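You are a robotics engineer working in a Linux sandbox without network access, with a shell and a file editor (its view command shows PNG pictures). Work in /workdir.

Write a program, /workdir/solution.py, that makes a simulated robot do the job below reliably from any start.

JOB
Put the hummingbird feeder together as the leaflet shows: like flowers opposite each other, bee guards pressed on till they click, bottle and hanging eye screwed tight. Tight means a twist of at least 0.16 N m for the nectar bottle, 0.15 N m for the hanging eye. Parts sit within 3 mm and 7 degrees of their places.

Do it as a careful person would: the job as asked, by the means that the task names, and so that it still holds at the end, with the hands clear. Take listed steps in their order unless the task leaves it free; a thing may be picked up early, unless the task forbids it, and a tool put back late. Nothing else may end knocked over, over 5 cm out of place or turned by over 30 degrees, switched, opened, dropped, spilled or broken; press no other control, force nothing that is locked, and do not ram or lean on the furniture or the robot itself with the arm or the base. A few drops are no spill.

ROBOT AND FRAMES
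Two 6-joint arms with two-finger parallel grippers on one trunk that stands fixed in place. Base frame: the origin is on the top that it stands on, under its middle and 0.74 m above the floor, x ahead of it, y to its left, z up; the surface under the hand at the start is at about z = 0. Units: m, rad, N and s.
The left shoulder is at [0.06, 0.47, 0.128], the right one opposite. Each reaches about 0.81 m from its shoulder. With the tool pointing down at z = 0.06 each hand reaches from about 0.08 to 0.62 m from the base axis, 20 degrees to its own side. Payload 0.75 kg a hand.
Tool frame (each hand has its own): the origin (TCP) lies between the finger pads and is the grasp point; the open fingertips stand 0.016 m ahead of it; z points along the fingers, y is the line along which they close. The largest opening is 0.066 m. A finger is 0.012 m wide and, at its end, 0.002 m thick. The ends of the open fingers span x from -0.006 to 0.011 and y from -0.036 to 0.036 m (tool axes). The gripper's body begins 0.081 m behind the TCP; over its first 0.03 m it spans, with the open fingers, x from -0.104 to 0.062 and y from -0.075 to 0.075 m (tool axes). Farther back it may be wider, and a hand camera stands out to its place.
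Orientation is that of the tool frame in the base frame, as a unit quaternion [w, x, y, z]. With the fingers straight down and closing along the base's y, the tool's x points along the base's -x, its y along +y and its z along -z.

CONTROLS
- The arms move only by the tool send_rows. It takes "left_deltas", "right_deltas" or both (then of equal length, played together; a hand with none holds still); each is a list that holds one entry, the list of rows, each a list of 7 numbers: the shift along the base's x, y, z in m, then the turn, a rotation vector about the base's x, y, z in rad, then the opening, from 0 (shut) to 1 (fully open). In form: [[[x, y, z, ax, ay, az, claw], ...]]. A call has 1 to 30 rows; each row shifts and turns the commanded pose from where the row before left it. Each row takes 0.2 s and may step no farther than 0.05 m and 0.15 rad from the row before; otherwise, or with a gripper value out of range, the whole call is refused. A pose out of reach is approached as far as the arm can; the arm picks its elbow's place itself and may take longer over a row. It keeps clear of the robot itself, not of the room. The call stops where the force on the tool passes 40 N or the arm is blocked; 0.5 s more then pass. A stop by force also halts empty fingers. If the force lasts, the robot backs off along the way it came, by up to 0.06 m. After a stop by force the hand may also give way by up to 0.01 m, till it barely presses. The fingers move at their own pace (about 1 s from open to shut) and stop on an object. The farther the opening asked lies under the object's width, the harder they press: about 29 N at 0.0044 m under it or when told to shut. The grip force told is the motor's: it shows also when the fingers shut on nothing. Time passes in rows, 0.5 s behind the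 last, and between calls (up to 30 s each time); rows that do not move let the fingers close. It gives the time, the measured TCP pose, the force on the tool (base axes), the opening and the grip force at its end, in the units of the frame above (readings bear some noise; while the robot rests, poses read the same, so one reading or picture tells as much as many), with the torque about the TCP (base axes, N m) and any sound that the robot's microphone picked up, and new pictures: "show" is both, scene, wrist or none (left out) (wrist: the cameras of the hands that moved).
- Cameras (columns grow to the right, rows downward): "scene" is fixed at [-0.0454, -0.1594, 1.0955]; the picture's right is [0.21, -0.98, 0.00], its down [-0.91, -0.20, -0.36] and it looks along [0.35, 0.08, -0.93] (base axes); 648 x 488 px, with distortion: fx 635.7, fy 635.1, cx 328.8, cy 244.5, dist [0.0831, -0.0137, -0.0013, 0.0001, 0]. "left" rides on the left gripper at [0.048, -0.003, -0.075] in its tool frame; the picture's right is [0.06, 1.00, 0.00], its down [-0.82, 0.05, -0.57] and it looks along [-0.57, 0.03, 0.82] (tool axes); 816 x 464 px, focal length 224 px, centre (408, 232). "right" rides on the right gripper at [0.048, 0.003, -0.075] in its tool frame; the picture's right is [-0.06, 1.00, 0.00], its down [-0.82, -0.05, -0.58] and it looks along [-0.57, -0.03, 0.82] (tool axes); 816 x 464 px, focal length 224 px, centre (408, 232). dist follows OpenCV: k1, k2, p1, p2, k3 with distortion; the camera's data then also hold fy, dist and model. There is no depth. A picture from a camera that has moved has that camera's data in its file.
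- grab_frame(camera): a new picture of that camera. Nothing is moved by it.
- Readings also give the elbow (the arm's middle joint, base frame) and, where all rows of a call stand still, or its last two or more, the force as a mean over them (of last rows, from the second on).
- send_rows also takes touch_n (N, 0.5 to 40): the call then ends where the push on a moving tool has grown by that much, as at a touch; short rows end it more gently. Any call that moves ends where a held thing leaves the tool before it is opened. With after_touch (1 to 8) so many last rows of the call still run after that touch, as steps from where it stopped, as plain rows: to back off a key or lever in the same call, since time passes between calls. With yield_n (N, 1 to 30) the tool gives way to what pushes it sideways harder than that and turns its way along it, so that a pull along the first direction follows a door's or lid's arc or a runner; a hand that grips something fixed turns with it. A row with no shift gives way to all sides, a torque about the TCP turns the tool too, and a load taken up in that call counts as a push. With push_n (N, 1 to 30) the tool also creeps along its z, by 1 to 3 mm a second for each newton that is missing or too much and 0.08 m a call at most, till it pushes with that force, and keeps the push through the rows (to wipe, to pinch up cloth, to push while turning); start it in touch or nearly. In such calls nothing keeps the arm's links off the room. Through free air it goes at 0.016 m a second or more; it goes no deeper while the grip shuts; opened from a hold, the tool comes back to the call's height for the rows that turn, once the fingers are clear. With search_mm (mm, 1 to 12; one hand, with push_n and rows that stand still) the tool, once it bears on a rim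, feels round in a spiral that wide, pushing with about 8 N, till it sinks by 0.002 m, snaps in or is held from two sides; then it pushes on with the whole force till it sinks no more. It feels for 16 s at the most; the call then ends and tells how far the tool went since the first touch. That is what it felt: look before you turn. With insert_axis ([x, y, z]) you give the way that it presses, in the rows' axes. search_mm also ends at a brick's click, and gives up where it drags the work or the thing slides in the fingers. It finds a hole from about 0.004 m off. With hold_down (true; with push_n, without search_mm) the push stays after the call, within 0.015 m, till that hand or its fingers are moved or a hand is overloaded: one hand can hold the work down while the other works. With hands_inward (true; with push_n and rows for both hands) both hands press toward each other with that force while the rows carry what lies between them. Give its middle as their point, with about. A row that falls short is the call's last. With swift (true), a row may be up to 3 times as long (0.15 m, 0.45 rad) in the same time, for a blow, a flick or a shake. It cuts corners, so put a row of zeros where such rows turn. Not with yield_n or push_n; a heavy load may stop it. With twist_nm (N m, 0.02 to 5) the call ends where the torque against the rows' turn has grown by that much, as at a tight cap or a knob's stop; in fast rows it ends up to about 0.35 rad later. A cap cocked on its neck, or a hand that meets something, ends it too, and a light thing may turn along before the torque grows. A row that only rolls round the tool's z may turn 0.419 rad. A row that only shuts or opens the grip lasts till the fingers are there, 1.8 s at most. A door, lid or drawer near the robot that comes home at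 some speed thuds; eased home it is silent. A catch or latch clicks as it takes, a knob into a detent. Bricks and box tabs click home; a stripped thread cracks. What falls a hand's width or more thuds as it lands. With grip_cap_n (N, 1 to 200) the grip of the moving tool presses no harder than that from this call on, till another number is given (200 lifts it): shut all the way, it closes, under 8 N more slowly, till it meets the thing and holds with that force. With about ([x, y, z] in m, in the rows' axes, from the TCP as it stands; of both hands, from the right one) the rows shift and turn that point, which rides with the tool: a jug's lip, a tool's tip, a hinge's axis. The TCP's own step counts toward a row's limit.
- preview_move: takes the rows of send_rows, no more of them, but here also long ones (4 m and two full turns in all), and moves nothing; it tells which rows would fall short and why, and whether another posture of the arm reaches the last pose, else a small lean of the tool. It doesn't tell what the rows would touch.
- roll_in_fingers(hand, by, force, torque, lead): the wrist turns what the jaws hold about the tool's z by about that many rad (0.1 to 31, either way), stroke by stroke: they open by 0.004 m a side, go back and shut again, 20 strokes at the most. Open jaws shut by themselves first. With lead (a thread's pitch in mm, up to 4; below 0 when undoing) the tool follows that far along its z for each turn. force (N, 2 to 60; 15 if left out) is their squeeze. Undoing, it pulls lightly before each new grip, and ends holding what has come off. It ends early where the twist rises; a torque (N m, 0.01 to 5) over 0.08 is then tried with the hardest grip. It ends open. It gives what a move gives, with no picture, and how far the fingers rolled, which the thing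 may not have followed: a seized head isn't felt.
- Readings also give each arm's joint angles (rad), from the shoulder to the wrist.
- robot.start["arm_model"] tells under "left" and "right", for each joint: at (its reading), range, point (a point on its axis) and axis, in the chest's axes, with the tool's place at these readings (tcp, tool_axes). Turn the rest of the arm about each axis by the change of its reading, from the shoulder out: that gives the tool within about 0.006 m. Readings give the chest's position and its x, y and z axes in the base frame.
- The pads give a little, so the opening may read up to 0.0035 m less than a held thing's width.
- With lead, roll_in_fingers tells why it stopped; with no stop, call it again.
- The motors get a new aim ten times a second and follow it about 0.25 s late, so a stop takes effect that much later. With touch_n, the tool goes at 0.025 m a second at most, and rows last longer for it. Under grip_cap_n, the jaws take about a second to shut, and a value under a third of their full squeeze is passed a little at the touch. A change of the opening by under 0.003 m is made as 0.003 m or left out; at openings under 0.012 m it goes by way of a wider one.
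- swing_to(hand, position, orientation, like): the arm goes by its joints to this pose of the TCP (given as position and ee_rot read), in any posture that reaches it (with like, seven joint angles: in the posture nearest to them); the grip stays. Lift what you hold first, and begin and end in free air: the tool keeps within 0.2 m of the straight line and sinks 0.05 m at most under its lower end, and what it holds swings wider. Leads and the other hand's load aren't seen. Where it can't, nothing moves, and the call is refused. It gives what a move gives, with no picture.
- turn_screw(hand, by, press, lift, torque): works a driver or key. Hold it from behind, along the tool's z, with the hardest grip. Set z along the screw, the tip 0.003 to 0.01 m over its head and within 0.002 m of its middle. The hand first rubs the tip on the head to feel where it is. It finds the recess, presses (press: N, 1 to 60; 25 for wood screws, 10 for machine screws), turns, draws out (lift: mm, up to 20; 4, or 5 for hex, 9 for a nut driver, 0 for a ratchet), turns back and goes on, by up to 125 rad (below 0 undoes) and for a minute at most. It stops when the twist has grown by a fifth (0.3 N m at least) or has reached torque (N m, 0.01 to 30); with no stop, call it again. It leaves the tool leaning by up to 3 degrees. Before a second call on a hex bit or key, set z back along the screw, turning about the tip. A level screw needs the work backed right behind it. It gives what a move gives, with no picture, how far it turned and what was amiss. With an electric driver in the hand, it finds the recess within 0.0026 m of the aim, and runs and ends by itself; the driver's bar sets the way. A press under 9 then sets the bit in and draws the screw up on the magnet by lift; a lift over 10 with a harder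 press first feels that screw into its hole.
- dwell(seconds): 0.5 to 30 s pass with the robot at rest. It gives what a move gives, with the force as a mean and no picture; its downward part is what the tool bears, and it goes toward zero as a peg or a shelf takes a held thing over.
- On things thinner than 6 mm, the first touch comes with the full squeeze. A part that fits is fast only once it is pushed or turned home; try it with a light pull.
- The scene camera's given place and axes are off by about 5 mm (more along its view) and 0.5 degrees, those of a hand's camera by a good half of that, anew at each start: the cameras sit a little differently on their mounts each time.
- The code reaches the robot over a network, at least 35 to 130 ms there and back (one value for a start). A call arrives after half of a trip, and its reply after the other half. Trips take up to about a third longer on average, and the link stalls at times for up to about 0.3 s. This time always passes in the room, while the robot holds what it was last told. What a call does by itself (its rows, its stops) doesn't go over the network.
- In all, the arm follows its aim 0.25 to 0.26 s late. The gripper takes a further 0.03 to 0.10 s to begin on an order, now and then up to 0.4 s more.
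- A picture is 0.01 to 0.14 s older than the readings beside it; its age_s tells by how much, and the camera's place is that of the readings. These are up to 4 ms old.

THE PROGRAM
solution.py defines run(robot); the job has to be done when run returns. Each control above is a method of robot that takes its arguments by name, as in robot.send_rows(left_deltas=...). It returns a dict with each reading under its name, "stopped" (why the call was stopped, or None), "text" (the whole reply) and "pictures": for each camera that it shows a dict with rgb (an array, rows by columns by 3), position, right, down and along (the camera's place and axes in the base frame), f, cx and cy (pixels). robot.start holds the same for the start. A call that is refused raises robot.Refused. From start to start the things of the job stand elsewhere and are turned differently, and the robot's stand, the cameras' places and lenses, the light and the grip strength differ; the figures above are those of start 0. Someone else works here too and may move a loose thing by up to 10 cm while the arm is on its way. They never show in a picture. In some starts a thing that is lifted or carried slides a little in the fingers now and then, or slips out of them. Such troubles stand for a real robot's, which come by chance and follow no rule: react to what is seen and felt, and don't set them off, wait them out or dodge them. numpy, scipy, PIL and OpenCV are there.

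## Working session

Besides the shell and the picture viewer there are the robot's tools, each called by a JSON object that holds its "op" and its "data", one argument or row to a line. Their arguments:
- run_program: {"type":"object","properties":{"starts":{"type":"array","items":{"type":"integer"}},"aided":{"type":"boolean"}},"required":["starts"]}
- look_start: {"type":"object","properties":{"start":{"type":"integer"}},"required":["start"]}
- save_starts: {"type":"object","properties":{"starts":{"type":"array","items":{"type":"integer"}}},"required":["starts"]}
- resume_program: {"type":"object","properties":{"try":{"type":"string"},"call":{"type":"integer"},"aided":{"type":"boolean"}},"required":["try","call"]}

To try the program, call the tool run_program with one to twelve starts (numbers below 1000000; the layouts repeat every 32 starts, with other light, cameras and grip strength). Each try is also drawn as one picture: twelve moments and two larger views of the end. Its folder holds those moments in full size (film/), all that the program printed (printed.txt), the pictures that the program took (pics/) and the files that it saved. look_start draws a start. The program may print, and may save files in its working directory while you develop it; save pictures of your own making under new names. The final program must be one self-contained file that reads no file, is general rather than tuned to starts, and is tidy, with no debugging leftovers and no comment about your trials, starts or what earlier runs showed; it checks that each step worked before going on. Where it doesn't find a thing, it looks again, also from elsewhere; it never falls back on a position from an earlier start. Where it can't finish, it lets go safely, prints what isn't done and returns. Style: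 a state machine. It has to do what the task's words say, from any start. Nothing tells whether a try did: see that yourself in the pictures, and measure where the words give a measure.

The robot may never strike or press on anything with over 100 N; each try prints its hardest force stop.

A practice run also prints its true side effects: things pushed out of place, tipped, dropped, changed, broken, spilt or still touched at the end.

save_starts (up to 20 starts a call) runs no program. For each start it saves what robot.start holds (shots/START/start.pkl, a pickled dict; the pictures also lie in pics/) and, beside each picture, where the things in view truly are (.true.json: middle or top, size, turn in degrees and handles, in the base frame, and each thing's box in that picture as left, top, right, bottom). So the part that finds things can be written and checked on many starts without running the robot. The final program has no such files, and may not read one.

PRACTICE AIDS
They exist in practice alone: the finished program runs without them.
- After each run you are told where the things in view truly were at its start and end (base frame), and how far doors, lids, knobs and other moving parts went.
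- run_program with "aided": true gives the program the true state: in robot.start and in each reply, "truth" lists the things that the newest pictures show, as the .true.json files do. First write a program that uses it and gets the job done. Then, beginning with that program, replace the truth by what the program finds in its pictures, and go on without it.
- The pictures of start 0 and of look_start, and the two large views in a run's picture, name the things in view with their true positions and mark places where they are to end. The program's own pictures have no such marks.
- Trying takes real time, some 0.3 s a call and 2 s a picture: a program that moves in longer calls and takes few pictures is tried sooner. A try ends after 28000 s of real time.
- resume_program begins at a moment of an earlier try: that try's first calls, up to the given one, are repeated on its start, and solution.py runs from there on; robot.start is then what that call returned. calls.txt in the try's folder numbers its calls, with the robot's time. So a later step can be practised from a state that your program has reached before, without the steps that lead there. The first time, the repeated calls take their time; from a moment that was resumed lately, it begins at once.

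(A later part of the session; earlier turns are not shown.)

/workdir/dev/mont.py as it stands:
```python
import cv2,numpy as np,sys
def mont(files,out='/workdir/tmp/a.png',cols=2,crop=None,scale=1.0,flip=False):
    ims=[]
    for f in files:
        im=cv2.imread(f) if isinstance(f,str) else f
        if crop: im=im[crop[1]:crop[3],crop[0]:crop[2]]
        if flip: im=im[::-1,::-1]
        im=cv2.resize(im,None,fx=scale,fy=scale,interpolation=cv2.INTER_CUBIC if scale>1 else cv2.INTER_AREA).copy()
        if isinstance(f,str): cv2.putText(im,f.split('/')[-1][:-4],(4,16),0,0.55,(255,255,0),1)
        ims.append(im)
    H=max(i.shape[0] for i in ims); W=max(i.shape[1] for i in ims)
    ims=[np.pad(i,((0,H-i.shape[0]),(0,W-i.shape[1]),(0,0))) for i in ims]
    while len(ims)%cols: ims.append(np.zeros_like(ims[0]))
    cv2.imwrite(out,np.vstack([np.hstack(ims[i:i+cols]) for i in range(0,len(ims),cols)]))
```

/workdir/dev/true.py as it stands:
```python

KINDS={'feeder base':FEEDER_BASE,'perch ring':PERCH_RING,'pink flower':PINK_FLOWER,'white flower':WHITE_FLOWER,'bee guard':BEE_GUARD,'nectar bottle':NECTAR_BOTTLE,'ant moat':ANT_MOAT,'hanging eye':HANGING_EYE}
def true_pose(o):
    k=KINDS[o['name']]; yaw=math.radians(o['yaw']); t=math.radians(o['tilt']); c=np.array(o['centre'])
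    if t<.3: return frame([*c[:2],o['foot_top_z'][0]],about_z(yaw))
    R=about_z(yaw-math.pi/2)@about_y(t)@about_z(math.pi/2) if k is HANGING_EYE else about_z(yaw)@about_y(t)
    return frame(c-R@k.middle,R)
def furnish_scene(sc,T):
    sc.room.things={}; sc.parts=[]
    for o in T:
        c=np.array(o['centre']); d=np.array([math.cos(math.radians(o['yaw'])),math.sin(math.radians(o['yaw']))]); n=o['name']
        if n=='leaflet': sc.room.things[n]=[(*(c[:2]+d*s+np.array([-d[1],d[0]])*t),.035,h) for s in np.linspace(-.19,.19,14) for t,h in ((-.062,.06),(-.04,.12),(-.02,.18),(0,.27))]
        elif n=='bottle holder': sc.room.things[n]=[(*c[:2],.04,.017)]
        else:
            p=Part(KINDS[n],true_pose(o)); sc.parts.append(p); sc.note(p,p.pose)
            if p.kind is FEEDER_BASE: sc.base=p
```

```bash
cd /workdir; cat src/40_arm.py; ls; ls dev; ls runs 2>/dev/null | tail -30
```

```text
# -------------------------------------------------------------------- arms

UPPER_ARM, UPPER_BEND = math.hypot(0.05955, 0.3), math.atan2(0.05955, 0.3)
FOREARM, WRIST_TO_TCP = 0.3, 0.1997
STIFFNESS = np.array([43.0, 265.0, 227.0, 10.0, 37.0, 10.4])
WRIST = np.vstack([circle(0.04, z, count=6) for z in (-0.17, -0.23)])
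UNDER_FOREARM = np.array([[0.035, y, -z] for y in (-0.035, 0.035) for z in np.arange(0.05, 0.26, 0.04)])
SHOULDER = np.eye(6)[1]


class Trouble(Exception):
    """A step did not come out as it should."""


class Surprise(Exception):
    """A part has been seen to lie otherwise than a move was planned for."""


class Arm:
    """One arm: kinematics, the commanded joints, and moves that allow for the joints' friction."""

    def __init__(self, link, room, side):
        self.link, self.room, self.side = link, room, side
        self.load = np.zeros((0, 3))
        model = link.reply["arm_model"][side]
        self.sense = math.copysign(1.0, model["axis"][0][2])
        self.shoulder = np.array(model["point"][1]) + link.reply["chest position"]
        self.limits = np.delete(np.array(model["range"]), 2, axis=0) + [0.11, -0.11]
        self.home = frame([0.25, math.copysign(0.42, self.shoulder[1]), 0.25], hand_axes(0.0))
        self.zero, self.calibrated = np.zeros(6), False
        picture = link.reply["pictures"][side]
        axes = Rotation.from_matrix(np.array([picture["right"], picture["down"], picture["along"]]).T).as_matrix()
        self.seat = inverse(self.read_pose) @ frame(picture["position"], axes)
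        self.aim, self.adrift = self.joints, True
        self.opening = FULL_OPENING
        self.lead = np.array([[-3, -29, -16, -4, -14, -4], [3, 11, 2, 4, -2, 4]]) / 1000

    def reading(self, name):
        return np.array(self.link.reply[f"{self.side}_{name}"])

    @property
    def read_pose(self):
        w, x, y, z = self.reading("ee_rot")
        return frame(self.reading("position"), Rotation.from_quat([x, y, z, w]).as_matrix())

    @property
    def joints(self):
        rough = np.delete(self.reading("joint angles"), 2)
        fine = self.backward(self.read_pose, rough)
        return fine if fine is not None and np.abs(fine - rough).max() < 0.02 else rough

    @property
    def pose(self):
        return self.pose_at(self.joints)

    @property
    def width(self):
        return float(self.reading("gripper_width"))

    def distance(self, place):
        return norm(place[:2] - self.shoulder[:2])

    def pose_at(self, q):
        return self.forward(q + self.zero)

    def joints_for(self, pose):
        q = self.backward(pose)
        return None if q is None else q - self.zero

    def forward(self, q):
        upper, fore = q[1] + UPPER_BEND, q[1] + q[2]
        waist = about_z(self.sense * q[0])
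        wrist = self.shoulder + waist @ [UPPER_ARM * math.sin(upper) + FOREARM * math.sin(fore), 0,
                                         UPPER_ARM * math.cos(upper) + FOREARM * math.cos(fore)]
        axes = waist @ about_y(fore) @ about_z(self.sense * q[3]) @ about_y(q[4]) @ about_z(self.sense * q[5])
        return frame(wrist + WRIST_TO_TCP * axes[:, 2], axes)

    def backward(self, pose, near=None):
        """The joints for a pose, limits aside; the wrist is bent the way that it is in near."""
        wrist = pose[:3, 3] - WRIST_TO_TCP * pose[:3, 2] - self.shoulder
        span = norm(wrist)
        if not 0.05 < span < UPPER_ARM + FOREARM - 0.001:
            return None
        waist, slope = heading(wrist), math.atan2(norm(wrist[:2]), wrist[2])
        upper = slope - math.acos((UPPER_ARM ** 2 + span ** 2 - FOREARM ** 2) / (2 * UPPER_ARM * span))
        fore = slope + math.acos((FOREARM ** 2 + span ** 2 - UPPER_ARM ** 2) / (2 * FOREARM * span))
        rest = (about_z(waist) @ about_y(fore)).T @ pose[:3, :3]
        way = -1 if near is not None and near[4] < 0 else 1
        return np.array([self.sense * waist, upper - UPPER_BEND, fore - upper + UPPER_BEND,
                         self.sense * math.atan2(way * rest[1, 2], way * rest[0, 2]),
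                         way * math.acos(min(1.0, max(-1.0, rest[2, 2]))),
                         self.sense * math.atan2(way * rest[2, 1], -way * rest[2, 0])])

    def ease(self, pose):
        """How far (rad) a pose is from the joints' ends and from a straight elbow or wrist."""
        q = self.joints_for(pose)
        return -1.0 if q is None else self.ease_of(q)

    def ease_of(self, q):
        return min((q - self.limits[:, 0]).min(), (self.limits[:, 1] - q).min(),
                   q[2] - 0.4, q[4] - 0.2, 2.85 - q[2])

    def solve(self, pose):
        q = self.joints_for(pose)
        if q is None or (q < self.limits[:, 0]).any() or (q > self.limits[:, 1]).any():
            raise Trouble(f"the {self.side} arm cannot reach {pose[:3, 3].round(3)}")
        return q

    def row(self, start, end):
        a, b = self.forward(start), self.forward(end)
        return [*map(float, b[:3, 3] - a[:3, 3]), *map(float, turn_of(b[:3, :3] @ a[:3, :3].T)),
                self.opening / FULL_OPENING]

    def send(self, aims, free=True, **options):
        """Plays the commanded joints in order; gives why it stopped, or None."""
        for first in range(0, len(aims), 30):
            part, before = aims[first:first + 30], self.joints
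            rows = [self.row(a, b) for a, b in zip([self.aim] + part, part)]
            reply = self.link.call("send_rows", **{f"{self.side}_deltas": [rows]}, **options)
            stopped = reply["stopped"] or ("out of reach" if "out of reach" in reply["text"] else None)
            if stopped or "push_n" in options:
                self.aim, self.adrift = self.joints, True
                return stopped
            self.aim = part[-1]
        if free and len(part) > 1:
            last = part[-1] - part[-2]
            for j in np.flatnonzero((np.abs(last) > 0.0015) & (np.abs(self.joints - before) > 0.008) | (np.abs(last) > 0.02)):
                self.learn_lead(j, last[j], 0.6)
        return None

    def learn_lead(self, joint, way, gain):
        """Notes how far the command runs ahead of a joint that has just moved this way."""
        miss = np.clip(self.aim[joint] - self.joints[joint] - self.lead[int(way > 0), joint], -0.02, 0.02)
        self.lead[int(way > 0), joint] += gain * miss
        self.lead[int(way <= 0), joint] += 0.4 * gain * miss

    def led(self, goal, way):
        return goal + np.where(way > 0, self.lead[1], self.lead[0])

    def anchor(self):
        """After a stop the commanded pose is only roughly known; a swing to where the hand is makes it known again."""
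        if self.adrift:
            aim, self.adrift = self.joints + self.lead.mean(axis=0), False
            pose = self.forward(aim)
            x, y, z, w = Rotation.from_matrix(pose[:3, :3]).as_quat().tolist()
            with contextlib.suppress(Trouble):
                self.link.call("swing_to", hand=self.side, position=pose[:3, 3].tolist(), orientation=[w, x, y, z],
                               like=np.insert(aim, 2, 0.0).tolist())
                self.aim = aim

    def steps(self, start, end, step):
        for count in range(1, 200):
            path = [start + (end - start) * k / count for k in range(count + 1)]
            rows = [self.row(a, b) for a, b in zip(path, path[1:])]
            if (np.abs(end - start).max() / count < 0.14
                    and all(norm(r[:3]) <= step and norm(r[3:6]) <= 0.14 for r in rows)):
                return path[1:]

    def body(self, pose):
        """Points on the hand without its fingers, on the wrist and under the forearm."""
        q = self.backward(pose)
        forearm = frame(pose[:3, 3] - WRIST_TO_TCP * pose[:3, 2], None if q is None else about_z(self.sense * q[0]) @ about_y(q[1] + q[2]))
        return np.vstack([carry(pose, np.vstack([BODY, WRIST])), carry(forearm, UNDER_FOREARM)])

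    def outline(self, pose):
        """Points on the arm, its fingers and its load."""
        return np.vstack([self.body(pose), carry(pose, np.vstack(mirrored(FINGER, self.opening) + [self.load]))])

    def detours(self, start, goal):
        """Lists of joint waypoints between two postures, the more direct ones first."""
        def lifted(q, height, homeward):
            pose = self.pose_at(q)
            result = self.joints_for(shifted(pose, UP * height + homeward * unit((self.home - pose)[:3, 3] * [1, 1, 0])))
            return q - [0, 2 * height, 0, 0, 0, 0] if result is None or self.ease_of(result) < 0 else result

        yield []
        for detour in [(0.03, 0), (0.06, 0), (0.1, 0), (0.04, 0.06), (0.15, 0), (0.08, 0.12), (0.22, 0), (0.16, 0.16)]:
            first, last = lifted(start, *detour), lifted(goal, *detour)
            yield from ([first], [last], [first, last])
        chance = np.random.default_rng(0)
        for _ in range(150):
            first, last = (lifted(end, chance.uniform(0.02, 0.12), 0.0) for end in (start, goal))
            via = first + chance.uniform() * (last - first) + chance.normal(0, [0.25, 0.3, 0.3, 0, 0.2, 0.5]) - [0, 0.25, 0, 0, 0, 0]
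            if self.ease_of(via) > 0:
                yield [first, via, last]

    def route(self, goal):
        """Joint waypoints to the goal that keep clear of things, as direct as may be."""
        def gap(q):
            return self.room.gap(self.outline(self.pose_at(q)))

        start = self.joints
        ends, best = (gap(start), gap(goal)), (-1.0, [goal])
        for vias in self.detours(start, goal):
            path = [start] + vias + [goal]
            samples = np.vstack([np.linspace(a, b, 3 + int(np.abs(b - a).max() / 0.06)) for a, b in zip(path, path[1:])])
            slack = min(gap(q) - min(0.03, *(end - 0.002 + 0.05 * norm(q - at) for end, at in zip(ends, (start, goal))))
                        for q in samples)
            if slack >= 0:
                return path[1:]
            best = max(best, (slack, path[1:]), key=lambda option: option[0])
        if best[0] < -0.02:
            raise Trouble(f"the {self.side} arm has no free way")
        return best[1]

    def through(self, waypoints, step=0.04):
        aims = [self.aim]
        for q in waypoints:
            aims += self.steps(aims[-1], q, step)
        return aims[1:]

    def must(self, aims, **options):
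        stopped = self.send(aims, **options)
        if stopped:
            raise Trouble(f"the {self.side} arm was stopped: {stopped}")

    def travel(self, pose):
        """Goes through free air to the pose."""
        self.anchor()
        *vias, goal = self.route(self.solve(pose))
        self.must(self.through(vias + [self.led(goal, goal - (vias[-1] if vias else self.joints))]))

    def line(self, pose, step):
        """The commanded joints for a straight way from here to the pose."""
        start, now = self.pose, self.joints
        shift, twist = pose[:3, 3] - start[:3, 3], turn_of(pose[:3, :3] @ start[:3, :3].T)
        count = 1 + int(max(norm(shift) / step, norm(twist) / 0.1))
        path = [now] + [self.solve(frame(start[:3, 3] + shift * k / count, turn(twist * k / count) @ start[:3, :3]))
                        for k in range(1, count + 1)]
        moving, slack = np.ptp(path, axis=0) > 0.002, now + self.lead.mean(axis=0)
        aims = [self.led(now, path[1] - now)] + [self.led(b, b - a) for a, b in zip(path, path[1:])]
        return self.through([np.where(moving, aim, slack) for aim in aims])

    def glide(self, pose, step=0.006):
        self.must(self.line(pose, step))

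    def drops(self, q):
        """How far the tool sinks for each joint's turn (m per rad)."""
        return np.array([(self.forward(q) - self.forward(q + 1e-6 * step))[2, 3] / 1e-6 for step in np.eye(6)])

    def descend(self, pose, step, slack=0.001, give=0.007):
        """Goes straight down to the pose; where the tool is held up, the command ends about give beyond it."""
        self.must(self.line(pose, step), free=False)
        for extra in np.arange(0.0, give, 0.002):
            if not slack < self.pose[2, 3] - pose[2, 3] < give - extra:
                break
            nudge = SHOULDER * 0.001 / self.drops(self.joints)[1]
            self.must([self.aim + nudge, self.aim + 2 * nudge], free=False)

    def settle(self, pose, within=0.0007, tries=6, back=UP * 0.012, point=(0, 0, 0)):
        """Backs off and comes up to the pose again, each joint from the same side, till a point in the hand lands there."""
        goal = self.solve(pose)
        run = goal - self.solve(shifted(pose, back))
        way = np.where(run < -0.001, -1.0, 1.0)
        run = way * np.maximum(np.abs(run), 0.012)
        for attempt in range(tries):
            aims = [self.led(goal - run, -way)] * 2 + [self.led(goal - run * k / 5, way) for k in range(5, -1, -1)]
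            self.must(self.through(aims), free=False)
            for j in range(6):
                self.learn_lead(j, way[j], 0.5 if attempt else 0.9)
            miss = carry(self.pose, point) - carry(pose, point)
            along = miss @ unit(back)
            if norm(miss - along * unit(back)) < within and abs(along) < 0.002:
                break

    def bearing(self, q, push):
        """The command that leaves the joints at q while the tool presses down with this force."""
        aim = q + self.lead.mean(axis=0) + push * self.drops(q) / STIFFNESS
        return aim + SHOULDER * (self.lead[1] - self.lead[0]) / 2 * (push > 0)

    def bear(self, q, push, **options):
        return self.send(self.through([self.bearing(q, push)]), free=False, **options)

    def grip(self, opening, force=None):
        self.opening = min(max(opening, 0.0), FULL_OPENING)
        self.must([self.aim], **({"grip_cap_n": force} if force else {}))

    def shoot(self):
        picture = self.link.call("grab_frame", camera=self.side)["pictures"][self.side]
        return Shot(self, picture, self.joints, self.width)

    def look(self):
        return self.shoot().view()


class Shot(collections.namedtuple("Shot", "arm picture joints width")):
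    """A picture with the readings that place it once the arm is calibrated."""

    def view(self):
        hand = self.arm.pose_at(self.joints)
        view = View(self.picture, hand @ self.arm.seat)
        return view.without(fingers(self.width) + finger_roots(self.width), hand, 3 if self.arm.calibrated else 14)


class Link:
    """Keeps the robot's newest readings, and counts the clicks that it hears."""

    def __init__(self, robot):
        self.robot, self.reply, self.clicks = robot, dict(robot.start), 0

    def call(self, name, **arguments):
        try:
            reply = getattr(self.robot, name)(**arguments)
        except self.robot.Refused as refusal:
            raise Trouble(f"{name} was refused: {refusal}") from refusal
        self.reply.update(reply)
        self.clicks += any(line.startswith("heard") and ("snap" in line or "click" in line) for line in reply["text"].splitlines())
        return reply
dev
pics
runs
shots
solution.py
src
start0
tmp
aid.py
b1.py
b2.py
ba.py
ba2.py
build.sh
c1.py
cb.py
cb2.py
d1.py
d2.py
d3.py
dry.py
dry2.sh
e1.py
e10.py
e11.py
e12.py
e13.py
e14.py
e2.py
e3.py
e4.py
e5.py
e6.py
e7.py
e8.py
e9.py
ed.py
ev.py
ey2.py
ey3.py
fb.py
fl.py
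fl2.py
fl3.py
full.py
fv.py
fv2.py
g.py
g1.py
g2.py
g3.py
g4.py
g5.py
g6.py
gh.py
gh2.py
gh3.py
gh4.py
gh5.py
gh6.py
hd.py
ih.py
ins.py
k1.py
lib.py
m.py
mont.py
p1.py
p2.py
plot.py
sp.py
sp2.py
sp3.py
st.py
st2.py
sv.py
sv2.py
t.py
tr.sh
true.py
v1.py
xlib.py
024_start2
024_start4
024_start5
024_start6
024_start8
024_start9
025_start1
025_start15
025_start16
025_start18
025_start19
025_start2
025_start20
025_start21
025_start23
025_start24
025_start25
025_start9
026_start0
026_start1
026_start20
026_start24
026_start25
026_start26
026_start27
026_start29
026_start3
026_start30
026_start31
026_start7
```

```bash
cd /workdir
cp -r src tmp/src_026; cat dev/aid.py; cat dev/lib.py | head -120; cat dev/tr.sh; cat dev/ed.py
```

```text
import pickle,time,traceback
np.set_printoptions(precision=4, suppress=True, linewidth=200)
LOG=open('log.txt','w'); TXT=open('texts.txt','w'); NCALL=[0]; LINK=[None]; SHOW=[0]; REC=[]; FITS=[]; SHOTS={}
def log(*a): print('#%d'%NCALL[0],*a,file=LOG); LOG.flush()
def mm(v): return (np.asarray(v)*1000).round(1)
NAMES={v:k for k,v in KINDS.items()}
def tp(part,near=None):
    near=part.place if near is None else near
    O=[o for o in LINK[0].reply.get('truth') or [] if o['name']==NAMES[part.kind]]
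    if not O: return None
    o=min(O,key=lambda o:norm(np.array(o['centre'][:2])-near[:2])); return 'T(%d %d z%d yaw%d tilt%d)'%(*np.round(np.array(o['centre'][:2])*1000),round(o['foot_top_z'][0]*1000),o['yaw'],o['tilt'])
def hook(cls,name,before=None,after=None):
    f=getattr(cls,name)
    def g(*a,**k):
        if before: before(*a,**k)
        r=f(*a,**k)
        if after: after(r,*a,**k)
        return r
    setattr(cls,name,g)
def _called(r,self,name,**k):
    NCALL[0]+=1; LINK[0]=self
    extra=[l for l in r['text'].split('\n') if not l.startswith(('left_','left j','right_','right j','chest','t:','stops so far'))] if name!='grab_frame' else []
    side=k.get('hand') or k.get('camera') or ('left' if 'left_deltas' in k else 'right')
    print(f'#{NCALL[0]}',name,{a:(b if 'deltas' not in a else len(b[0])) for a,b in k.items() if a not in('position','orientation','like')},*[self.reply[side+'_'+n] for n in('position','wrist_force','ft_torque','gripper_width','grip_force')],extra,file=TXT); TXT.flush()
    if extra: log('   !',' | '.join(extra)[:230])
hook(Link,'call',after=_called)
hook(Arm,'send',after=lambda r,s,aims,free=True,**o:REC.append(dict(n=NCALL[0],side=s.side,aim=s.aim,q=s.joints,f=s.reading('wrist_force'),m=s.reading('ft_torque'),adrift=s.adrift,free=free,pose=s.pose,lead=s.lead.copy())))
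def show(view,items,name):
    im=cv2.resize(np.clip(view.rgb,0,255).astype(np.uint8)[:,:,::-1],None,fx=2,fy=2,interpolation=cv2.INTER_CUBIC)
    for shape,pose in items:
        P,n,r=view.contour(shape,pose)
        for w in view.project(carry(pose,P)): cv2.circle(im,tuple(np.round((w+.5)*16-4).astype(int)),6,(255,255,0),-1,cv2.LINE_AA,3)
    cv2.imwrite(f'o{NCALL[0]:04d}_{name}.jpg',im[:700,300:1332])
_fit=fit
def fit(view,shape,guess,*a,**k):
    f=_fit(view,shape,guess,*a,**k)
    if SHOW[0]:
        FITS.append((NCALL[0],shape.colour,guess,f.pose,f.agreement))
        name={id(SPOUT):'spout',id(STUD):'stud',id(CLOSE_EYE):'dim',id(CAP):'cap',id(BASE):'base',id(RINGED_BASE):'base'}.get(id(shape),shape.colour)
        show(view,[(shape,f.pose)],name); log('     fit',name,'%.2f/%d'%(f.agreement,f.points),mm(f.pose[:3,3]-guess[:3,3]),np.degrees(turn_of(f.pose[:3,:3]@guess[:3,:3].T)).round(1))
    return f
_fh=fit_holes
def fit_holes(view,shape,guess,reach):
    f=_fh(view,shape,guess,reach); name='spout' if shape is SPOUT else 'sieve'
    if SHOW[0]: FITS.append((NCALL[0],shape.colour,guess,f.pose,f.agreement)); show(view,[(SPOUT if shape is SPOUT else GUARD,f.pose)],name); log('     fit',name,'%.2f/%d'%(f.agreement,f.points),mm(f.pose[:3,3]-guess[:3,3]))
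    return f
def _quiet(*a,**k): SHOW[0]=0
def _surveyed(r,sc,views):
    SHOW[0]=1; log('survey',' '.join('%s(%d %d%s)'%(p.kind.name[:3],*p.place*1000,'' if p.upright else ' lying') for p in [sc.base]+sc.parts if p.seat is None))
hook(Scene,'survey',_quiet,_surveyed)
hook(Calibration,'solve',after=lambda r,c:c.tips and log('calibrated',c.arm.side,len(c.sightings),'agree %d cost %.0f'%(r.agreeing,r.cost),mm(c.errors)))
hook(Scene,'calibrate_both',after=lambda r,sc:log('base',mm(sc.base.place),round(math.degrees(heading(sc.base.pose[:3,0]))),tp(sc.base),[mm(a.zero[0]) for a in sc.arms]))
hook(Handling,'take',lambda h,m:log('TAKE',m.part.kind.name,m.arm.side,'score %.1f'%m.score,mm(m.part.place),'->',mm(m.goal[:3,3]),'tilts',*[round(math.degrees(angle_between((p@m.grasp)[:3,2],-UP))) for p in (m.part.pose,m.goal)]),
     lambda r,h,m:log('  held',mm(m.held[:3,3]-inverse(m.grasp)[:3,3]),'w',m.arm.width,m.arm.reading('grip_force'),tp(m.part)))
hook(Handling,'let_go',lambda h,m,*p:log('  let go',mm((m.arm.pose@m.held)[:3,3]),m.arm.reading('wrist_force')))
hook(Scene,'sight',after=lambda r,sc,a,p:log('  seen',mm(p.place),tp(p)))
hook(Arm,'settle',lambda a,p,*x,**k:setattr(a,'n0',NCALL[0]),lambda r,a,p,*x,**k:log('    settled',NCALL[0]-a.n0,mm((a.pose-p)[:3,3])))
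hook(Mounting,'insert',after=lambda r,s,m,*a,**k:log('  in',mm((m.arm.pose@m.held)[:3,3]-r),m.arm.reading('wrist_force')))
hook(Mounting,'release',after=lambda r,s,m,*a:log('  ON',m.part.kind.name,tp(m.part),tp(s.base)))
hook(Arm,'descend',lambda a,h,*x:setattr(a,'p0',(NCALL[0],a.pose,a.joints)),lambda r,a,h,*x:log('    down',NCALL[0]-a.p0[0],mm((a.pose-a.p0[1])[:3,3]),'short',mm((a.pose-h)[2,3]),a.reading('wrist_force')[2]))
hook(Handling,'slipped',lambda h,m:setattr(m,'h0',m.held),lambda r,h,m:log('    slipped',r,mm((m.held-m.h0)[:3,3]),round(math.degrees(angle_between(m.held[:3,2],m.h0[:3,2])))))
hook(Arm,'bear',after=lambda r,a,q,push,**k:log('    bear',push,mm(a.pose[:3,3]),'roll %.2f lag %.3f'%(a.joints[5],q[5]-a.joints[5]),a.reading('wrist_force'),a.reading('ft_torque')[2],a.width))
hook(Mounting,'catches',after=lambda r,s,m:log('  CATCH',r,tp(m.part)))
hook(Surprise,'__init__',lambda t,*a:log('SURPRISE'))
hook(Trouble,'__init__',lambda t,*a:log('TROUBLE',*a))
ARMS={}
def _shot(r,a): ARMS[a.side]=a; SHOTS[NCALL[0]]=dict(side=a.side,q=r.joints,w=r.width,truth=a.link.reply.get('truth'),**{k:r.picture[k] for k in('f','cx','cy')})
hook(Arm,'shoot',after=_shot)
_run=run
def run(robot):
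    try: (EXPERIMENT if 'EXPERIMENT' in globals() else _run)(robot)
    except Exception: log(traceback.format_exc()); print('CRASH')
    finally: pickle.dump(dict(REC=REC,FITS=FITS,SHOTS=SHOTS,CAL={k:(a.zero,a.seat) for k,a in ARMS.items()}),open('rec.pkl','wb')); log('end',time.process_time())
import glob,pickle,json,sys
sys.path.insert(0,'/workdir/dev')
from mont import mont
for _f in sorted(glob.glob('/workdir/src/[0-8]*.py')): exec(compile(open(_f).read(),_f,'exec'))
np.set_printoptions(precision=4, suppress=True, linewidth=200)
from scipy.optimize import least_squares
def campose(p): return frame(p['position'],Rotation.from_matrix(np.array([p['right'],p['down'],p['along']]).T).as_matrix())
def toolpose(r,h):
    w,x,y,z=r[h+'_ee_rot']; return frame(r[h+'_position'],Rotation.from_quat([x,y,z,w]).as_matrix())
def draw(view,items,scale=2,pad=25,box=None):
    im=cv2.resize(np.clip(view.rgb,0,255).astype(np.uint8)[:,:,::-1],None,fx=scale,fy=scale,interpolation=cv2.INTER_CUBIC); U=[]
    for shape,pose in items:
        P,n,r=view.contour(shape,pose); u=view.project(carry(pose,P)); U.append(u)
        for w in u: cv2.circle(im,tuple(np.round((w+.5)*scale*8-4).astype(int)),5,(255,255,0),-1,cv2.LINE_AA,3)
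    U=np.vstack(U)
    if box is None:
        if not len(U): return im[:50,:50]
        box=np.r_[np.maximum(U.min(0)-pad,0),U.max(0)+pad]
    b=(np.array(box)*scale).astype(int); return im[b[1]:b[3],b[0]:b[2]]
def sq(im,n=380):
    s=n/max(im.shape[:2]); return cv2.resize(im,None,fx=s,fy=s,interpolation=cv2.INTER_AREA if s<1 else cv2.INTER_CUBIC)
def refine_shape(make,s0,free,views,poses,doubt,reaches=(4,3,2,2),sig=3.0):
    """views with poses; optimise shape params (mm). Correspondences by nearest model vertex pairs."""
    s=dict(s0)
    for reach in reaches:
        sh=make(s); H=np.zeros((len(free),)*2); g=np.zeros(len(free))
        for i,v in enumerate(views):
            f=fit(v,sh,poses[i],doubt,(reach,2)); poses[i]=f.pose
            if not f.good(0.4): continue
            P,n,r=v.contour(sh,f.pose); u=v.project(carry(f.pose,P)); o,ok=v.edges(sh.colour,u,n,r,reach)
            P,n,u,o=P[ok],n[ok],u[ok],o[ok]
            allv=np.vstack(list(sh.solids)+list(sh.holes)); k=np.argmin(((P[:,None]-allv[None])**2).sum(-1),1)
            J=[]
            for nm in free:
                s2=make(dict(s,**{nm:s[nm]+0.01})); d=(np.vstack(list(s2.solids)+list(s2.holes))-allv)[k]
                J.append(np.sum((v.project(carry(f.pose,P+d))-u)*n,1)/0.01)
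            mv=[np.broadcast_to(a,P.shape) for a in np.eye(3)]+[np.cross(a,P) for a in np.eye(3)]
            Jp=np.stack([np.sum((v.project(carry(f.pose,P+1e-5*m))-u)*n,1)/1e-5 for m in mv],1); J=np.stack(J,1)
            w=1/(1+(o/(reach/2))**2)**2
            A=np.linalg.inv(Jp.T@(Jp*w[:,None])+np.diag(1/np.square(doubt))); Bm=J.T@(Jp*w[:,None])
            H+=J.T@(J*w[:,None])-Bm@A@Bm.T; g+=J.T@(w*o)-Bm@A@(Jp.T@(w*o))
        d=np.linalg.solve(H+np.eye(len(free))/sig**2,g+np.array([s0[n]-s[n] for n in free])/sig**2)
        for nm,x in zip(free,d): s[nm]+=x
    sd=np.sqrt(np.diag(np.linalg.inv(H+np.eye(len(free))/sig**2)))
    print({n:'%.2f+-%.2f'%(s[n],e) for n,e in zip(free,sd)})
    return s
exec(open('/workdir/dev/true.py').read())
class FakeRobot:
    def __init__(s,k): s.start=pickle.load(open(f'/workdir/shots/{k}/start.pkl','rb'))
def true_things(k):
    T=[]
    for c in ('scene','left','right'):
        for o in json.load(open(f'/workdir/shots/{k}/pics/000_{c}.true.json'))['things']:
            if not any(p['name']==o['name'] and p['centre']==o['centre'] for p in T): T.append(o)
    return T
def offline(k):
    sc=Scene(FakeRobot(k)); furnish_scene(sc,true_things(k)); return sc,Handling(sc)
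from PIL import Image
def load_run(run):
    k=int(run.split('start')[1])%32; d=pickle.load(open(f'/workdir/runs/{run}/rec.pkl','rb')); sc=Scene(FakeRobot(k))
    for a in sc.arms:
        if a.side in d['CAL']: a.zero,a.seat=d['CAL'][a.side]; a.calibrated=True
    names=sorted((f for f in glob.glob(f'/workdir/runs/{run}/pics/*.png') if not f.split('/')[-1].startswith('000')),key=lambda f:int(f.split('/')[-1].split('_')[0]))
    files=dict(zip(sorted(d['SHOTS']),names)); assert len(names)==len(d['SHOTS']),(len(names),len(d['SHOTS']))
    def shot(n):
        s=d['SHOTS'][n]; return Shot(sc.left if s['side']=='left' else sc.right,dict(rgb=np.array(Image.open(files[n]).convert('RGB')),f=s['f'],cx=s['cx'],cy=s['cy']),s['q'],s['w'])
    return sc,d,shot
# tr.sh run nth-trouble lines-before [filter]
grep -v "${4:-zzz}" /workdir/runs/$1/log.txt | cut -c1-165 | awk -v N=$2 -v B=$3 '{L[NR]=$0} /TROUBLE/{c++; if(c==N){for(i=NR-B;i<=NR;i++)print L[i]}}'
def sub(f,a,b,n=1):
    f='/workdir/'+f; s=open(f).read(); assert a in s,(f,a); open(f,'w').write(s.replace(a,b,n))
def between(f,a,b,new):
    f='/workdir/'+f; s=open(f).read(); i=s.index(a); j=s.index(b,i) if b else len(s); open(f,'w').write(s[:i]+new+s[j:])
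```

```bash
cd /workdir; cat src/20_vision.py | sed -n 1,221p
```

```text
# ------------------------------------------------------------------ vision

WOOD = np.array([190.0, 157.0, 116.0], np.float32)


def ramp(value, low, high):
    return np.clip((value - low) / (high - low), 0.0, 1.0)


def tints(rgb):
    r, g, b = rgb[..., 0], rgb[..., 1], rgb[..., 2]
    return (r - g) / (r + g + 12), (g - b) / (g + b + 12), rgb.max(axis=-1)


def likeness(colour, rgb):
    """How much (0 to 1) white-balanced pixels look like the named colour."""
    warm, sallow, bright = tints(rgb)
    if colour == "red":
        return ramp(warm - 0.5 * np.abs(sallow), 0.13, 0.33)
    if colour == "green":
        return ramp(warm, 0.02, -0.14)
    if colour == "yellow":
        return ramp(sallow - 0.7 * np.abs(warm), 0.17, 0.33)
    if colour == "pink":
        return ramp(sallow, 0.02, -0.04) * ramp(warm, 0.55, 0.42) * ramp(warm, 0.05, 0.15)
    if colour == "ivory":
        return ramp(np.abs(sallow), 0.115, 0.06) * ramp(np.abs(warm - 0.06), 0.25, 0.12) * ramp(bright, 70, 110)
    if colour == "white":
        return ramp(np.abs(warm) + np.abs(sallow), 0.17, 0.08) * ramp(bright, 70, 110)
    if colour == "glossy red":
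        glare = ramp(sallow - 0.15 * warm, 0.05, 0.02) * ramp(bright, 175, 205) * ramp(warm, 0.0, 0.03)
        return np.maximum(likeness("red", rgb), glare)
    if colour == "glass":
        return np.maximum(likeness("white", rgb), likeness("red", rgb))
    if colour == "dark":
        return ramp(bright, 150, 90)
    if colour == "dim":
        return ramp(bright, 150, 90) * ramp(warm, -0.12, -0.02) * ramp(warm, 0.4, 0.25)
    if colour == "black":
        return np.maximum(ramp(bright, 115, 75) * ramp(np.abs(warm) + np.abs(sallow), 0.24, 0.12), ramp(bright, 60, 42))
    return ramp(np.abs(warm - 0.09) + np.abs(sallow - 0.15), 0.2, 0.12)


class Shape:
    """A part as its colour, convex solids whose union makes its outline, and rims of dark holes (at z = 0, underneath)."""

    def __init__(self, colour, solids, holes=()):
        self.colour, self.solids, self.holes = colour, solids, holes


def circle(radius, z, centre=(0.0, 0.0), count=48):
    a = np.linspace(0, 2 * math.pi, count, endpoint=False)
    return np.stack([centre[0] + radius * np.cos(a), centre[1] + radius * np.sin(a), np.full(count, z)], axis=1)


def lathe(profile, centre=(0.0, 0.0), count=48):
    return np.vstack([circle(radius, z, centre, count) for radius, z in profile])


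class View:
    """One picture with the camera's pose, white-balanced on the table's wood."""

    def __init__(self, picture, camera):
        self.camera, self.focal = camera, picture["f"]
        self.middle = np.array([picture["cx"], picture["cy"]]) - 0.5
        rgb = np.asarray(picture["rgb"], np.float32)
        self.size = np.array(rgb.shape[1::-1])
        self.rgb = cv2.GaussianBlur(rgb, (0, 0), 0.6) * (WOOD / self.wood_in(rgb))
        self.hidden = np.zeros(rgb.shape[:2], np.uint8)

    def wood_in(self, rgb):
        v, u = np.mgrid[2:rgb.shape[0]:6, 2:rgb.shape[1]:6]
        pixels, spots = rgb[v, u].reshape(-1, 3), self.on_level(np.stack([u.ravel(), v.ravel()], 1), 0.0)
        warm, sallow, bright = tints(pixels)
        keep = ((np.abs(spots[:, 0] - 0.3) < 0.35) & (np.abs(spots[:, 1]) < 0.55) & (bright > 75)
                & (np.abs(warm - 0.06) < 0.14) & (sallow > -0.06) & (sallow < 0.35))
        return np.median(pixels[keep], axis=0) if keep.sum() > 200 else WOOD

    def project(self, points):
        local = (np.asarray(points) - self.camera[:3, 3]) @ self.camera[:3, :3]
        return self.focal * local[..., :2] / np.maximum(local[..., 2:], 0.004) + self.middle

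    def rays(self, pixels):
        flat = (np.asarray(pixels, float) - self.middle) / self.focal
        return np.concatenate([flat, np.ones(flat.shape[:-1] + (1,))], axis=-1) @ self.camera[:3, :3].T

    def on_level(self, pixels, z):
        rays = self.rays(pixels)
        return self.camera[:3, 3] + rays * (z - self.camera[2, 3]) / np.minimum(rays[..., 2:], -1e-6)

    def sample(self, pixels, image=None):
        grid = pixels.astype(np.float32)
        return cv2.remap(self.rgb if image is None else image, grid[..., 0], grid[..., 1], cv2.INTER_LINEAR,
                         borderMode=cv2.BORDER_REPLICATE)

    def marked(self, mask, pixels):
        """Whether pixels lie in the mask or outside of the picture."""
        whole = np.round(pixels).astype(int)
        inside = np.clip(whole, 0, self.size - 1)
        return (mask[inside[..., 1], inside[..., 0]] > 0) | (whole != inside).any(axis=-1)

    def read(self, image, points):
        """An image's values at these points, and whether each is in plain and steep enough view."""
        pixels = self.project(points)
        whole = np.clip(np.round(pixels).astype(int), 0, self.size - 1)
        offset = points - self.camera[:3, 3]
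        steep = (np.hypot(offset[..., 0], offset[..., 1]) < -1.5 * offset[..., 2]) & (offset @ self.camera[:3, 2] > 0.02)
        return image[whole[..., 1], whole[..., 0]], steep & ~self.marked(self.hidden, pixels)

    def outline_of(self, solids, pose):
        mask = np.zeros_like(self.hidden)
        for solid in solids:
            points = carry(pose, solid)
            points = points[(points - self.camera[:3, 3]) @ self.camera[:3, 2] > 0.004]
            if len(points):
                hull = cv2.convexHull(np.clip(self.project(points), -4000, 4000).astype(np.float32))
                cv2.fillConvexPoly(mask, np.round(hull[:, 0] * 16).astype(np.int32), 1, shift=4)
        return mask

    def without(self, solids, pose, margin=2, spared=()):
        """The same view with these solids hidden."""
        view = copy.copy(self)
        mask = cv2.dilate(self.outline_of(solids, pose), np.ones((2 * margin + 1,) * 2, np.uint8))
        view.hidden = self.hidden | (mask & ~self.outline_of(spared, pose))
        return view

    def contour(self, shape, pose):
        """Visible points of the shape's outline and hole rims, their normals in the picture, and which are rims."""
        mask = self.outline_of(shape.solids, pose)
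        height = carry(inverse(pose), self.camera[:3, 3])[2]
        facing = [hole for hole in shape.holes if (height - hole[0, 2] if hole[0, 2] else -height) > 0.02]
        points, normals, rims = [], [], []
        for solid, is_rim in [(s, False) for s in shape.solids] + [(hole, True) for hole in facing]:
            flat = np.clip(self.project(carry(pose, solid)), -4000, 4000)
            corner = cv2.convexHull(flat.astype(np.float32), returnPoints=False)[:, 0]
            after = np.roll(corner, -1)
            sides = flat[after] - flat[corner]
            lengths = np.linalg.norm(sides, axis=1) + 1e-9
            ends = np.cumsum(lengths)
            marks = np.linspace(0, ends[-1], int(np.clip(ends[-1] / 2.5, 10, 200)), endpoint=False)
            side = np.searchsorted(ends, marks, side="right")
            share = (1 - (ends[side] - marks) / lengths[side])[:, None]
            point = solid[corner[side]] * (1 - share) + solid[after[side]] * share
            normal = sides[side][:, ::-1] * [1, -1] / lengths[side, None]
            where = self.project(carry(pose, point))
            normal *= np.sign(np.sum(normal * (where - flat[corner].mean(axis=0)), axis=1))[:, None]
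            seen = ~(self.marked(self.hidden, where + 2 * normal) | self.marked(self.hidden, where - 2 * normal))
            if not is_rim:
                seen &= ~self.marked(mask, where + 1.8 * normal)
            points.append(point[seen])
            normals.append(normal[seen])
            rims.append(np.full(seen.sum(), is_rim))
        return np.vstack(points), np.vstack(normals), np.concatenate(rims)

    def edges(self, colour, where, normals, rims, reach):
        """How far along the normals the picture's edges lie, and whether one was found."""
        span = 5
        steps = np.arange(-2 * reach - span - 2, 2 * reach + span + 3) / 2
        line = where[:, None] + steps[:, None] * normals[:, None]
        rgb = self.sample(line)
        like, light = likeness(colour, rgb), np.log(rgb.max(axis=-1) + 15)
        signal = np.where(rims[:, None], -1.6 * light, like)
        total = np.cumsum(np.pad(signal, ((0, 0), (1, 0))), axis=1)
        k = np.arange(span + 2, len(steps) - span - 2)
        drop = (total[:, k] - total[:, k - span] - total[:, k + span + 1] + total[:, k + 1]) / span
        drop = np.where(rims[:, None], drop * like[:, k + span], drop)
        blocked = self.marked(self.hidden, line)
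        drop *= ~(blocked[:, k - span] | blocked[:, k + span])
        best = np.argmax(drop * np.exp(-0.5 * (steps[k] / (1.2 * reach)) ** 2), axis=1)
        rows = np.arange(len(where))
        found, centre = drop[rows, best] > 0.25, k[best]
        window = rgb[rows[:, None], centre[:, None] + np.arange(-span, span + 1)]
        inner, outer = window[:, :2].mean(axis=1), window[:, -2:].mean(axis=1)
        contrast = np.sum((inner - outer) ** 2, axis=1)
        mix = np.clip(np.einsum("nsc,nc->ns", window - outer[:, None], inner - outer) / (contrast[:, None] + 1), 0, 1)
        return steps[centre] + (mix.sum(axis=1) - span - 0.5) / 2, found & (contrast > 150)


class Fit:
    """A pose with the share of the visible contour that agrees with it, and how much of it was visible."""

    def __init__(self, pose, agreement=0.0, points=0, spread=None):
        self.pose, self.agreement, self.points, self.spread = pose, agreement, points, spread

    @property
    def merit(self):
        return self.agreement * math.sqrt(self.points)

    def good(self, agreement=0.55, points=16):
        return self.agreement >= agreement and self.points >= points


def fit(view, shape, guess, doubt, reaches=(8, 4, 2, 2), axes=np.eye(3)):
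    """Moves a shape onto the picture's edges. doubt: sigmas of the guess's shift and turn along these axes."""
    pose, own = guess, np.kron(np.eye(2), guess[:3, :3].T @ axes)
    weight = own @ np.diag(1 / np.square(doubt)) @ own.T
    for reach in reaches:
        points, normals, rims = view.contour(shape, pose)
        if len(points) < 6:
            return Fit(guess)
        where = view.project(carry(pose, points))
        offsets, found = view.edges(shape.colour, where, normals, rims, reach)
        if found.sum() < 5:
            return Fit(guess, 0.0, len(points))
        target = (where + offsets[:, None] * normals)[found]
        model, normal = points[found], normals[found]
        for scale in (reach, reach / 2, reach / 3):
            now = view.project(carry(pose, model))
            miss = np.sum((target - now) * normal, axis=1)
            moves = [np.broadcast_to(axis, model.shape) for axis in np.eye(3)] + [np.cross(a, model) for a in np.eye(3)]
            slope = np.stack([np.sum((view.project(carry(pose, model + 1e-5 * m)) - now) * normal, axis=1) / 1e-5
                              for m in moves], axis=1)
            trust = 0.5 / (1 + (miss / scale) ** 2) ** 2
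            back = inverse(pose) @ guess
            gain = slope.T @ (slope * trust[:, None]) + weight
            change = np.linalg.solve(gain, slope.T @ (trust * miss) + weight @ np.r_[back[:3, 3], turn_of(back[:3, :3])])
            pose = pose @ frame(change[:3], turn(change[3:]))
    miss = np.sum((target - view.project(carry(pose, model))) * normal, axis=1)
    return Fit(pose, float(np.sum(np.abs(miss) < 1.2)) / len(points), len(points), np.linalg.inv(gain))
```

```bash
cd /workdir; for s in 20 7; do echo == $s; awk '/TAKE hanging eye/{c++} c>=2' runs/026_start$s/log.txt | cut -c1-130 | grep -v "bear\|settled" | head -48; done
```

```text
== 20
#461 TAKE hanging eye right score 5.0 [ 306.2 -156.7] -> [ 467.7 -405.4  175. ] tilts 0 0
#464      fit black 0.86/87 [ 0.3  5.4 -0.4] [ 0.  -0.   1.1]
#464   seen [ 306.5 -151.3] T(307 -152 z0 yaw4 tilt0)
#466      fit black 0.78/98 [-1.1  0.1 -0.3] [ 0.  -0.  -2.1]
#466   seen [ 305.4 -151.2] T(307 -152 z0 yaw4 tilt0)
#472      fit dim 1.00/38 [ 1.2  0.2 -1.1] [ 0.4 -5.1 -0.1]
#472   held [-1.3  0.1  0.7] w 0.0036 26.8 T(304 -154 z19 yaw3 tilt3)
#474      fit dim 0.92/38 [ 0.1 -0.1 -0.1] [-0.  -0.1  0.1]
#474      fit stud 0.94/18 [ 0.5 -4.6  0. ] [ 0. -0. -0.]
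#479     down 1 [ 0.8  0.2 -6.9] short 0.6 12.8
#480      fit dim 0.65/40 [-1.   0.3 -0.7] [ 0.4  0.9 -0.1]
#480     slipped False [0. 0. 0.] 0
#480   in [ 1.3 -0.1 -3.4] [14.4  1.5 12.8]
#484      fit green 0.07/87 [ -3.8   1.8 -16.7] [-0.1 -0.1  0. ]
#486      fit green 0.68/108 [10.5 -5.7 -2.7] [-0.2  0.1 -0. ]
#487   CATCH True T(469 -406 z175 yaw-143 tilt2)
#493 TROUBLE the fingers do not hold the hanging eye rightly
#523 survey bas(479 -408)
#525      fit black 0.20/86 [-4.1 -2.5 -0.1] [  0.   0. -14.]
#525 TROUBLE the hanging eye is not where it was
#554 survey bas(478 -407)
#556      fit black 0.17/81 [-4.6  5.6  0. ] [ -0.    0.  -23.4]
#556 TROUBLE the hanging eye is not where it was
#585 survey bas(481 -413)
#587      fit black 0.46/85 [ -1.3 -10.2   0. ] [ 0.  -0.  19.5]
#587   seen [ 480.1 -423.8] T(449 -417 z154 yaw-18 tilt49)
#589      fit black 0.23/108 [-3.5 -2.2 -0.1] [ 0.  -0.  26.3]
#589 TROUBLE the hanging eye is not where it was
#619 survey bas(479 -410)
#621      fit black 0.28/81 [ 4.7 -6.6 -0. ] [ 0.  -0.  37.4]
#621 TROUBLE the hanging eye is not where it was
#650 survey bas(477 -409)
#652      fit black 0.18/87 [-1.2 -2.9  0.1] [-0.   0.   0.1]
#652 TROUBLE the hanging eye is not where it was
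#681 survey bas(479 -410)
#683      fit black 0.27/78 [ 4.3 -6.5 -0. ] [ 0.   0.  37.1]
#683 TROUBLE the hanging eye is not where it was
#687 end 71.148598619
== 7
#489 TAKE hanging eye right score 4.8 [ 274.4 -178.6] -> [182.1 -24.  175. ] tilts 0 0
#491      fit black 0.93/88 [ 4.3 -3.9 -0.3] [-0.   0.   2.6]
#491   seen [ 278.7 -182.6] T(281 -184 z0 yaw-163 tilt0)
#493      fit black 0.76/90 [-0.4 -0.3 -0.4] [-0.   0.   0.4]
#493   seen [ 278.4 -182.9] T(281 -184 z0 yaw-163 tilt0)
#498      fit dim 1.00/32 [-1.8 -0.8 -0.3] [-1.3  3.7 -0.2]
#498   held [-2.7  0.1 -0. ] w 0.0053 27.7 T(282 -184 z26 yaw-165 tilt0)
#500      fit dim 0.68/38 [ 3.3  2.7 -0.1] [ 2.3 -2.5 -0.1]
#500      fit stud 0.71/17 [ 6.  -0.5  0. ] [ 0.  0. -0.]
#508     down 4 [-0.4 -1.4 -4.5] short 2.2 2.0
#509      fit dim 0.69/36 [-0.5 -0.7 -0. ] [-1.2  1.1 -0.2]
#509     slipped False [0. 0. 0.] 0
#512      fit dim 0.70/40 [-0.   0.2 -0.1] [ 0.2 -0.2  0.1]
#512      fit stud 0.65/17 [ 4.  -0.7  0. ] [ 0.  0. -0.]
#516     down 3 [ 0.6 -0.6 -4.3] short 3.4 5.4
#517      fit dim 0.68/37 [-0.3 -0.4 -0. ] [-0.7  0.7 -0.1]
#517     slipped False [0. 0. 0.] 0
#520      fit dim 0.80/40 [-0.   0.2 -0. ] [ 0.2 -0.1  0.1]
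#520      fit stud 0.82/17 [ 4.  -0.8  0. ] [ 0.  0. -0.]
#527     down 4 [ 0.7 -0.4 -5.1] short 2.1 9.6
#528      fit dim 0.63/35 [-0.5 -1.  -0.1] [-1.3  1.2 -0.2]
#528     slipped False [0. 0. 0.] 0
#531      fit dim 0.71/38 [-0.  -0.2 -0.3] [ 0.1 -0.2 -0.1]
#531      fit stud 0.59/17 [ 4.  -0.7 -0. ] [0. 0. 0.]
#535     down 3 [ 0.7 -0.6 -3.4] short 4.3 9.4
#536      fit dim 0.61/36 [-0.2 -0.8 -0.2] [-0.6  0.5 -0.3]
#536     slipped False [0. 0. 0.] 0
#539      fit dim 0.82/38 [ 0.1 -0.  -0.1] [ 0.3 -0.3 -0. ]
#539      fit stud 0.59/17 [ 4.3 -0.1 -0. ] [0. 0. 0.]
#543     down 3 [ 0.2 -1.6 -4. ] short 4.2 1.9
#544      fit dim 0.58/36 [-0.2 -0.6 -0.1] [-0.6  0.4 -0.3]
#544      fit dim 0.28/53 [-1.2 -0.8  0.8] [ 0.5 -0.4  0.2]
#544      fit dim 0.29/48 [ 2.1  3.  -0.3] [ 1.7 -1.4  0.3]
#544      fit dim 0.16/64 [-0.8 -0.8  1.3] [ 2.1 -2.2 -0.1]
#544      fit dim 0.17/46 [ 0.9  0.9 -1. ] [-2.9  3.   0. ]
#544      fit dim 0.25/81 [-0.1 -0.2  5.2] [ 1.4 -1.4 -0. ]
#544      fit dim 0.00/14 [0. 0. 0.] [0. 0. 0.]
#544      fit dim 0.11/90 [-1.7 -1.   2.5] [ 0.5 -0.5  0.4]
#544      fit dim 0.00/15 [0. 0. 0.] [0. 0. 0.]
#544     slipped False [0. 0. 0.] 0
#547      fit dim 0.78/37 [-0.4 -0.1 -0.2] [-0.1  0.2  0.1]
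#547      fit stud 0.47/17 [5.1 0.2 0. ] [-0.  0.  0.]
#554     down 4 [-0.3 -1.1 -6. ] short 2.2 1.9
#555      fit dim 0.78/36 [-0.9 -1.1  0. ] [-1.9  1.9 -0.1]
#555     slipped False [0. 0. 0.] 0
#556 TROUBLE the hanging eye does not go in
#559      fit dim 1.00/40 [ 0.   0.4 -0.4] [ 0.3 -0.7  0.3]
#560     down 1 [  3.1   2.1 -21.2] short 0.4 9.9
```

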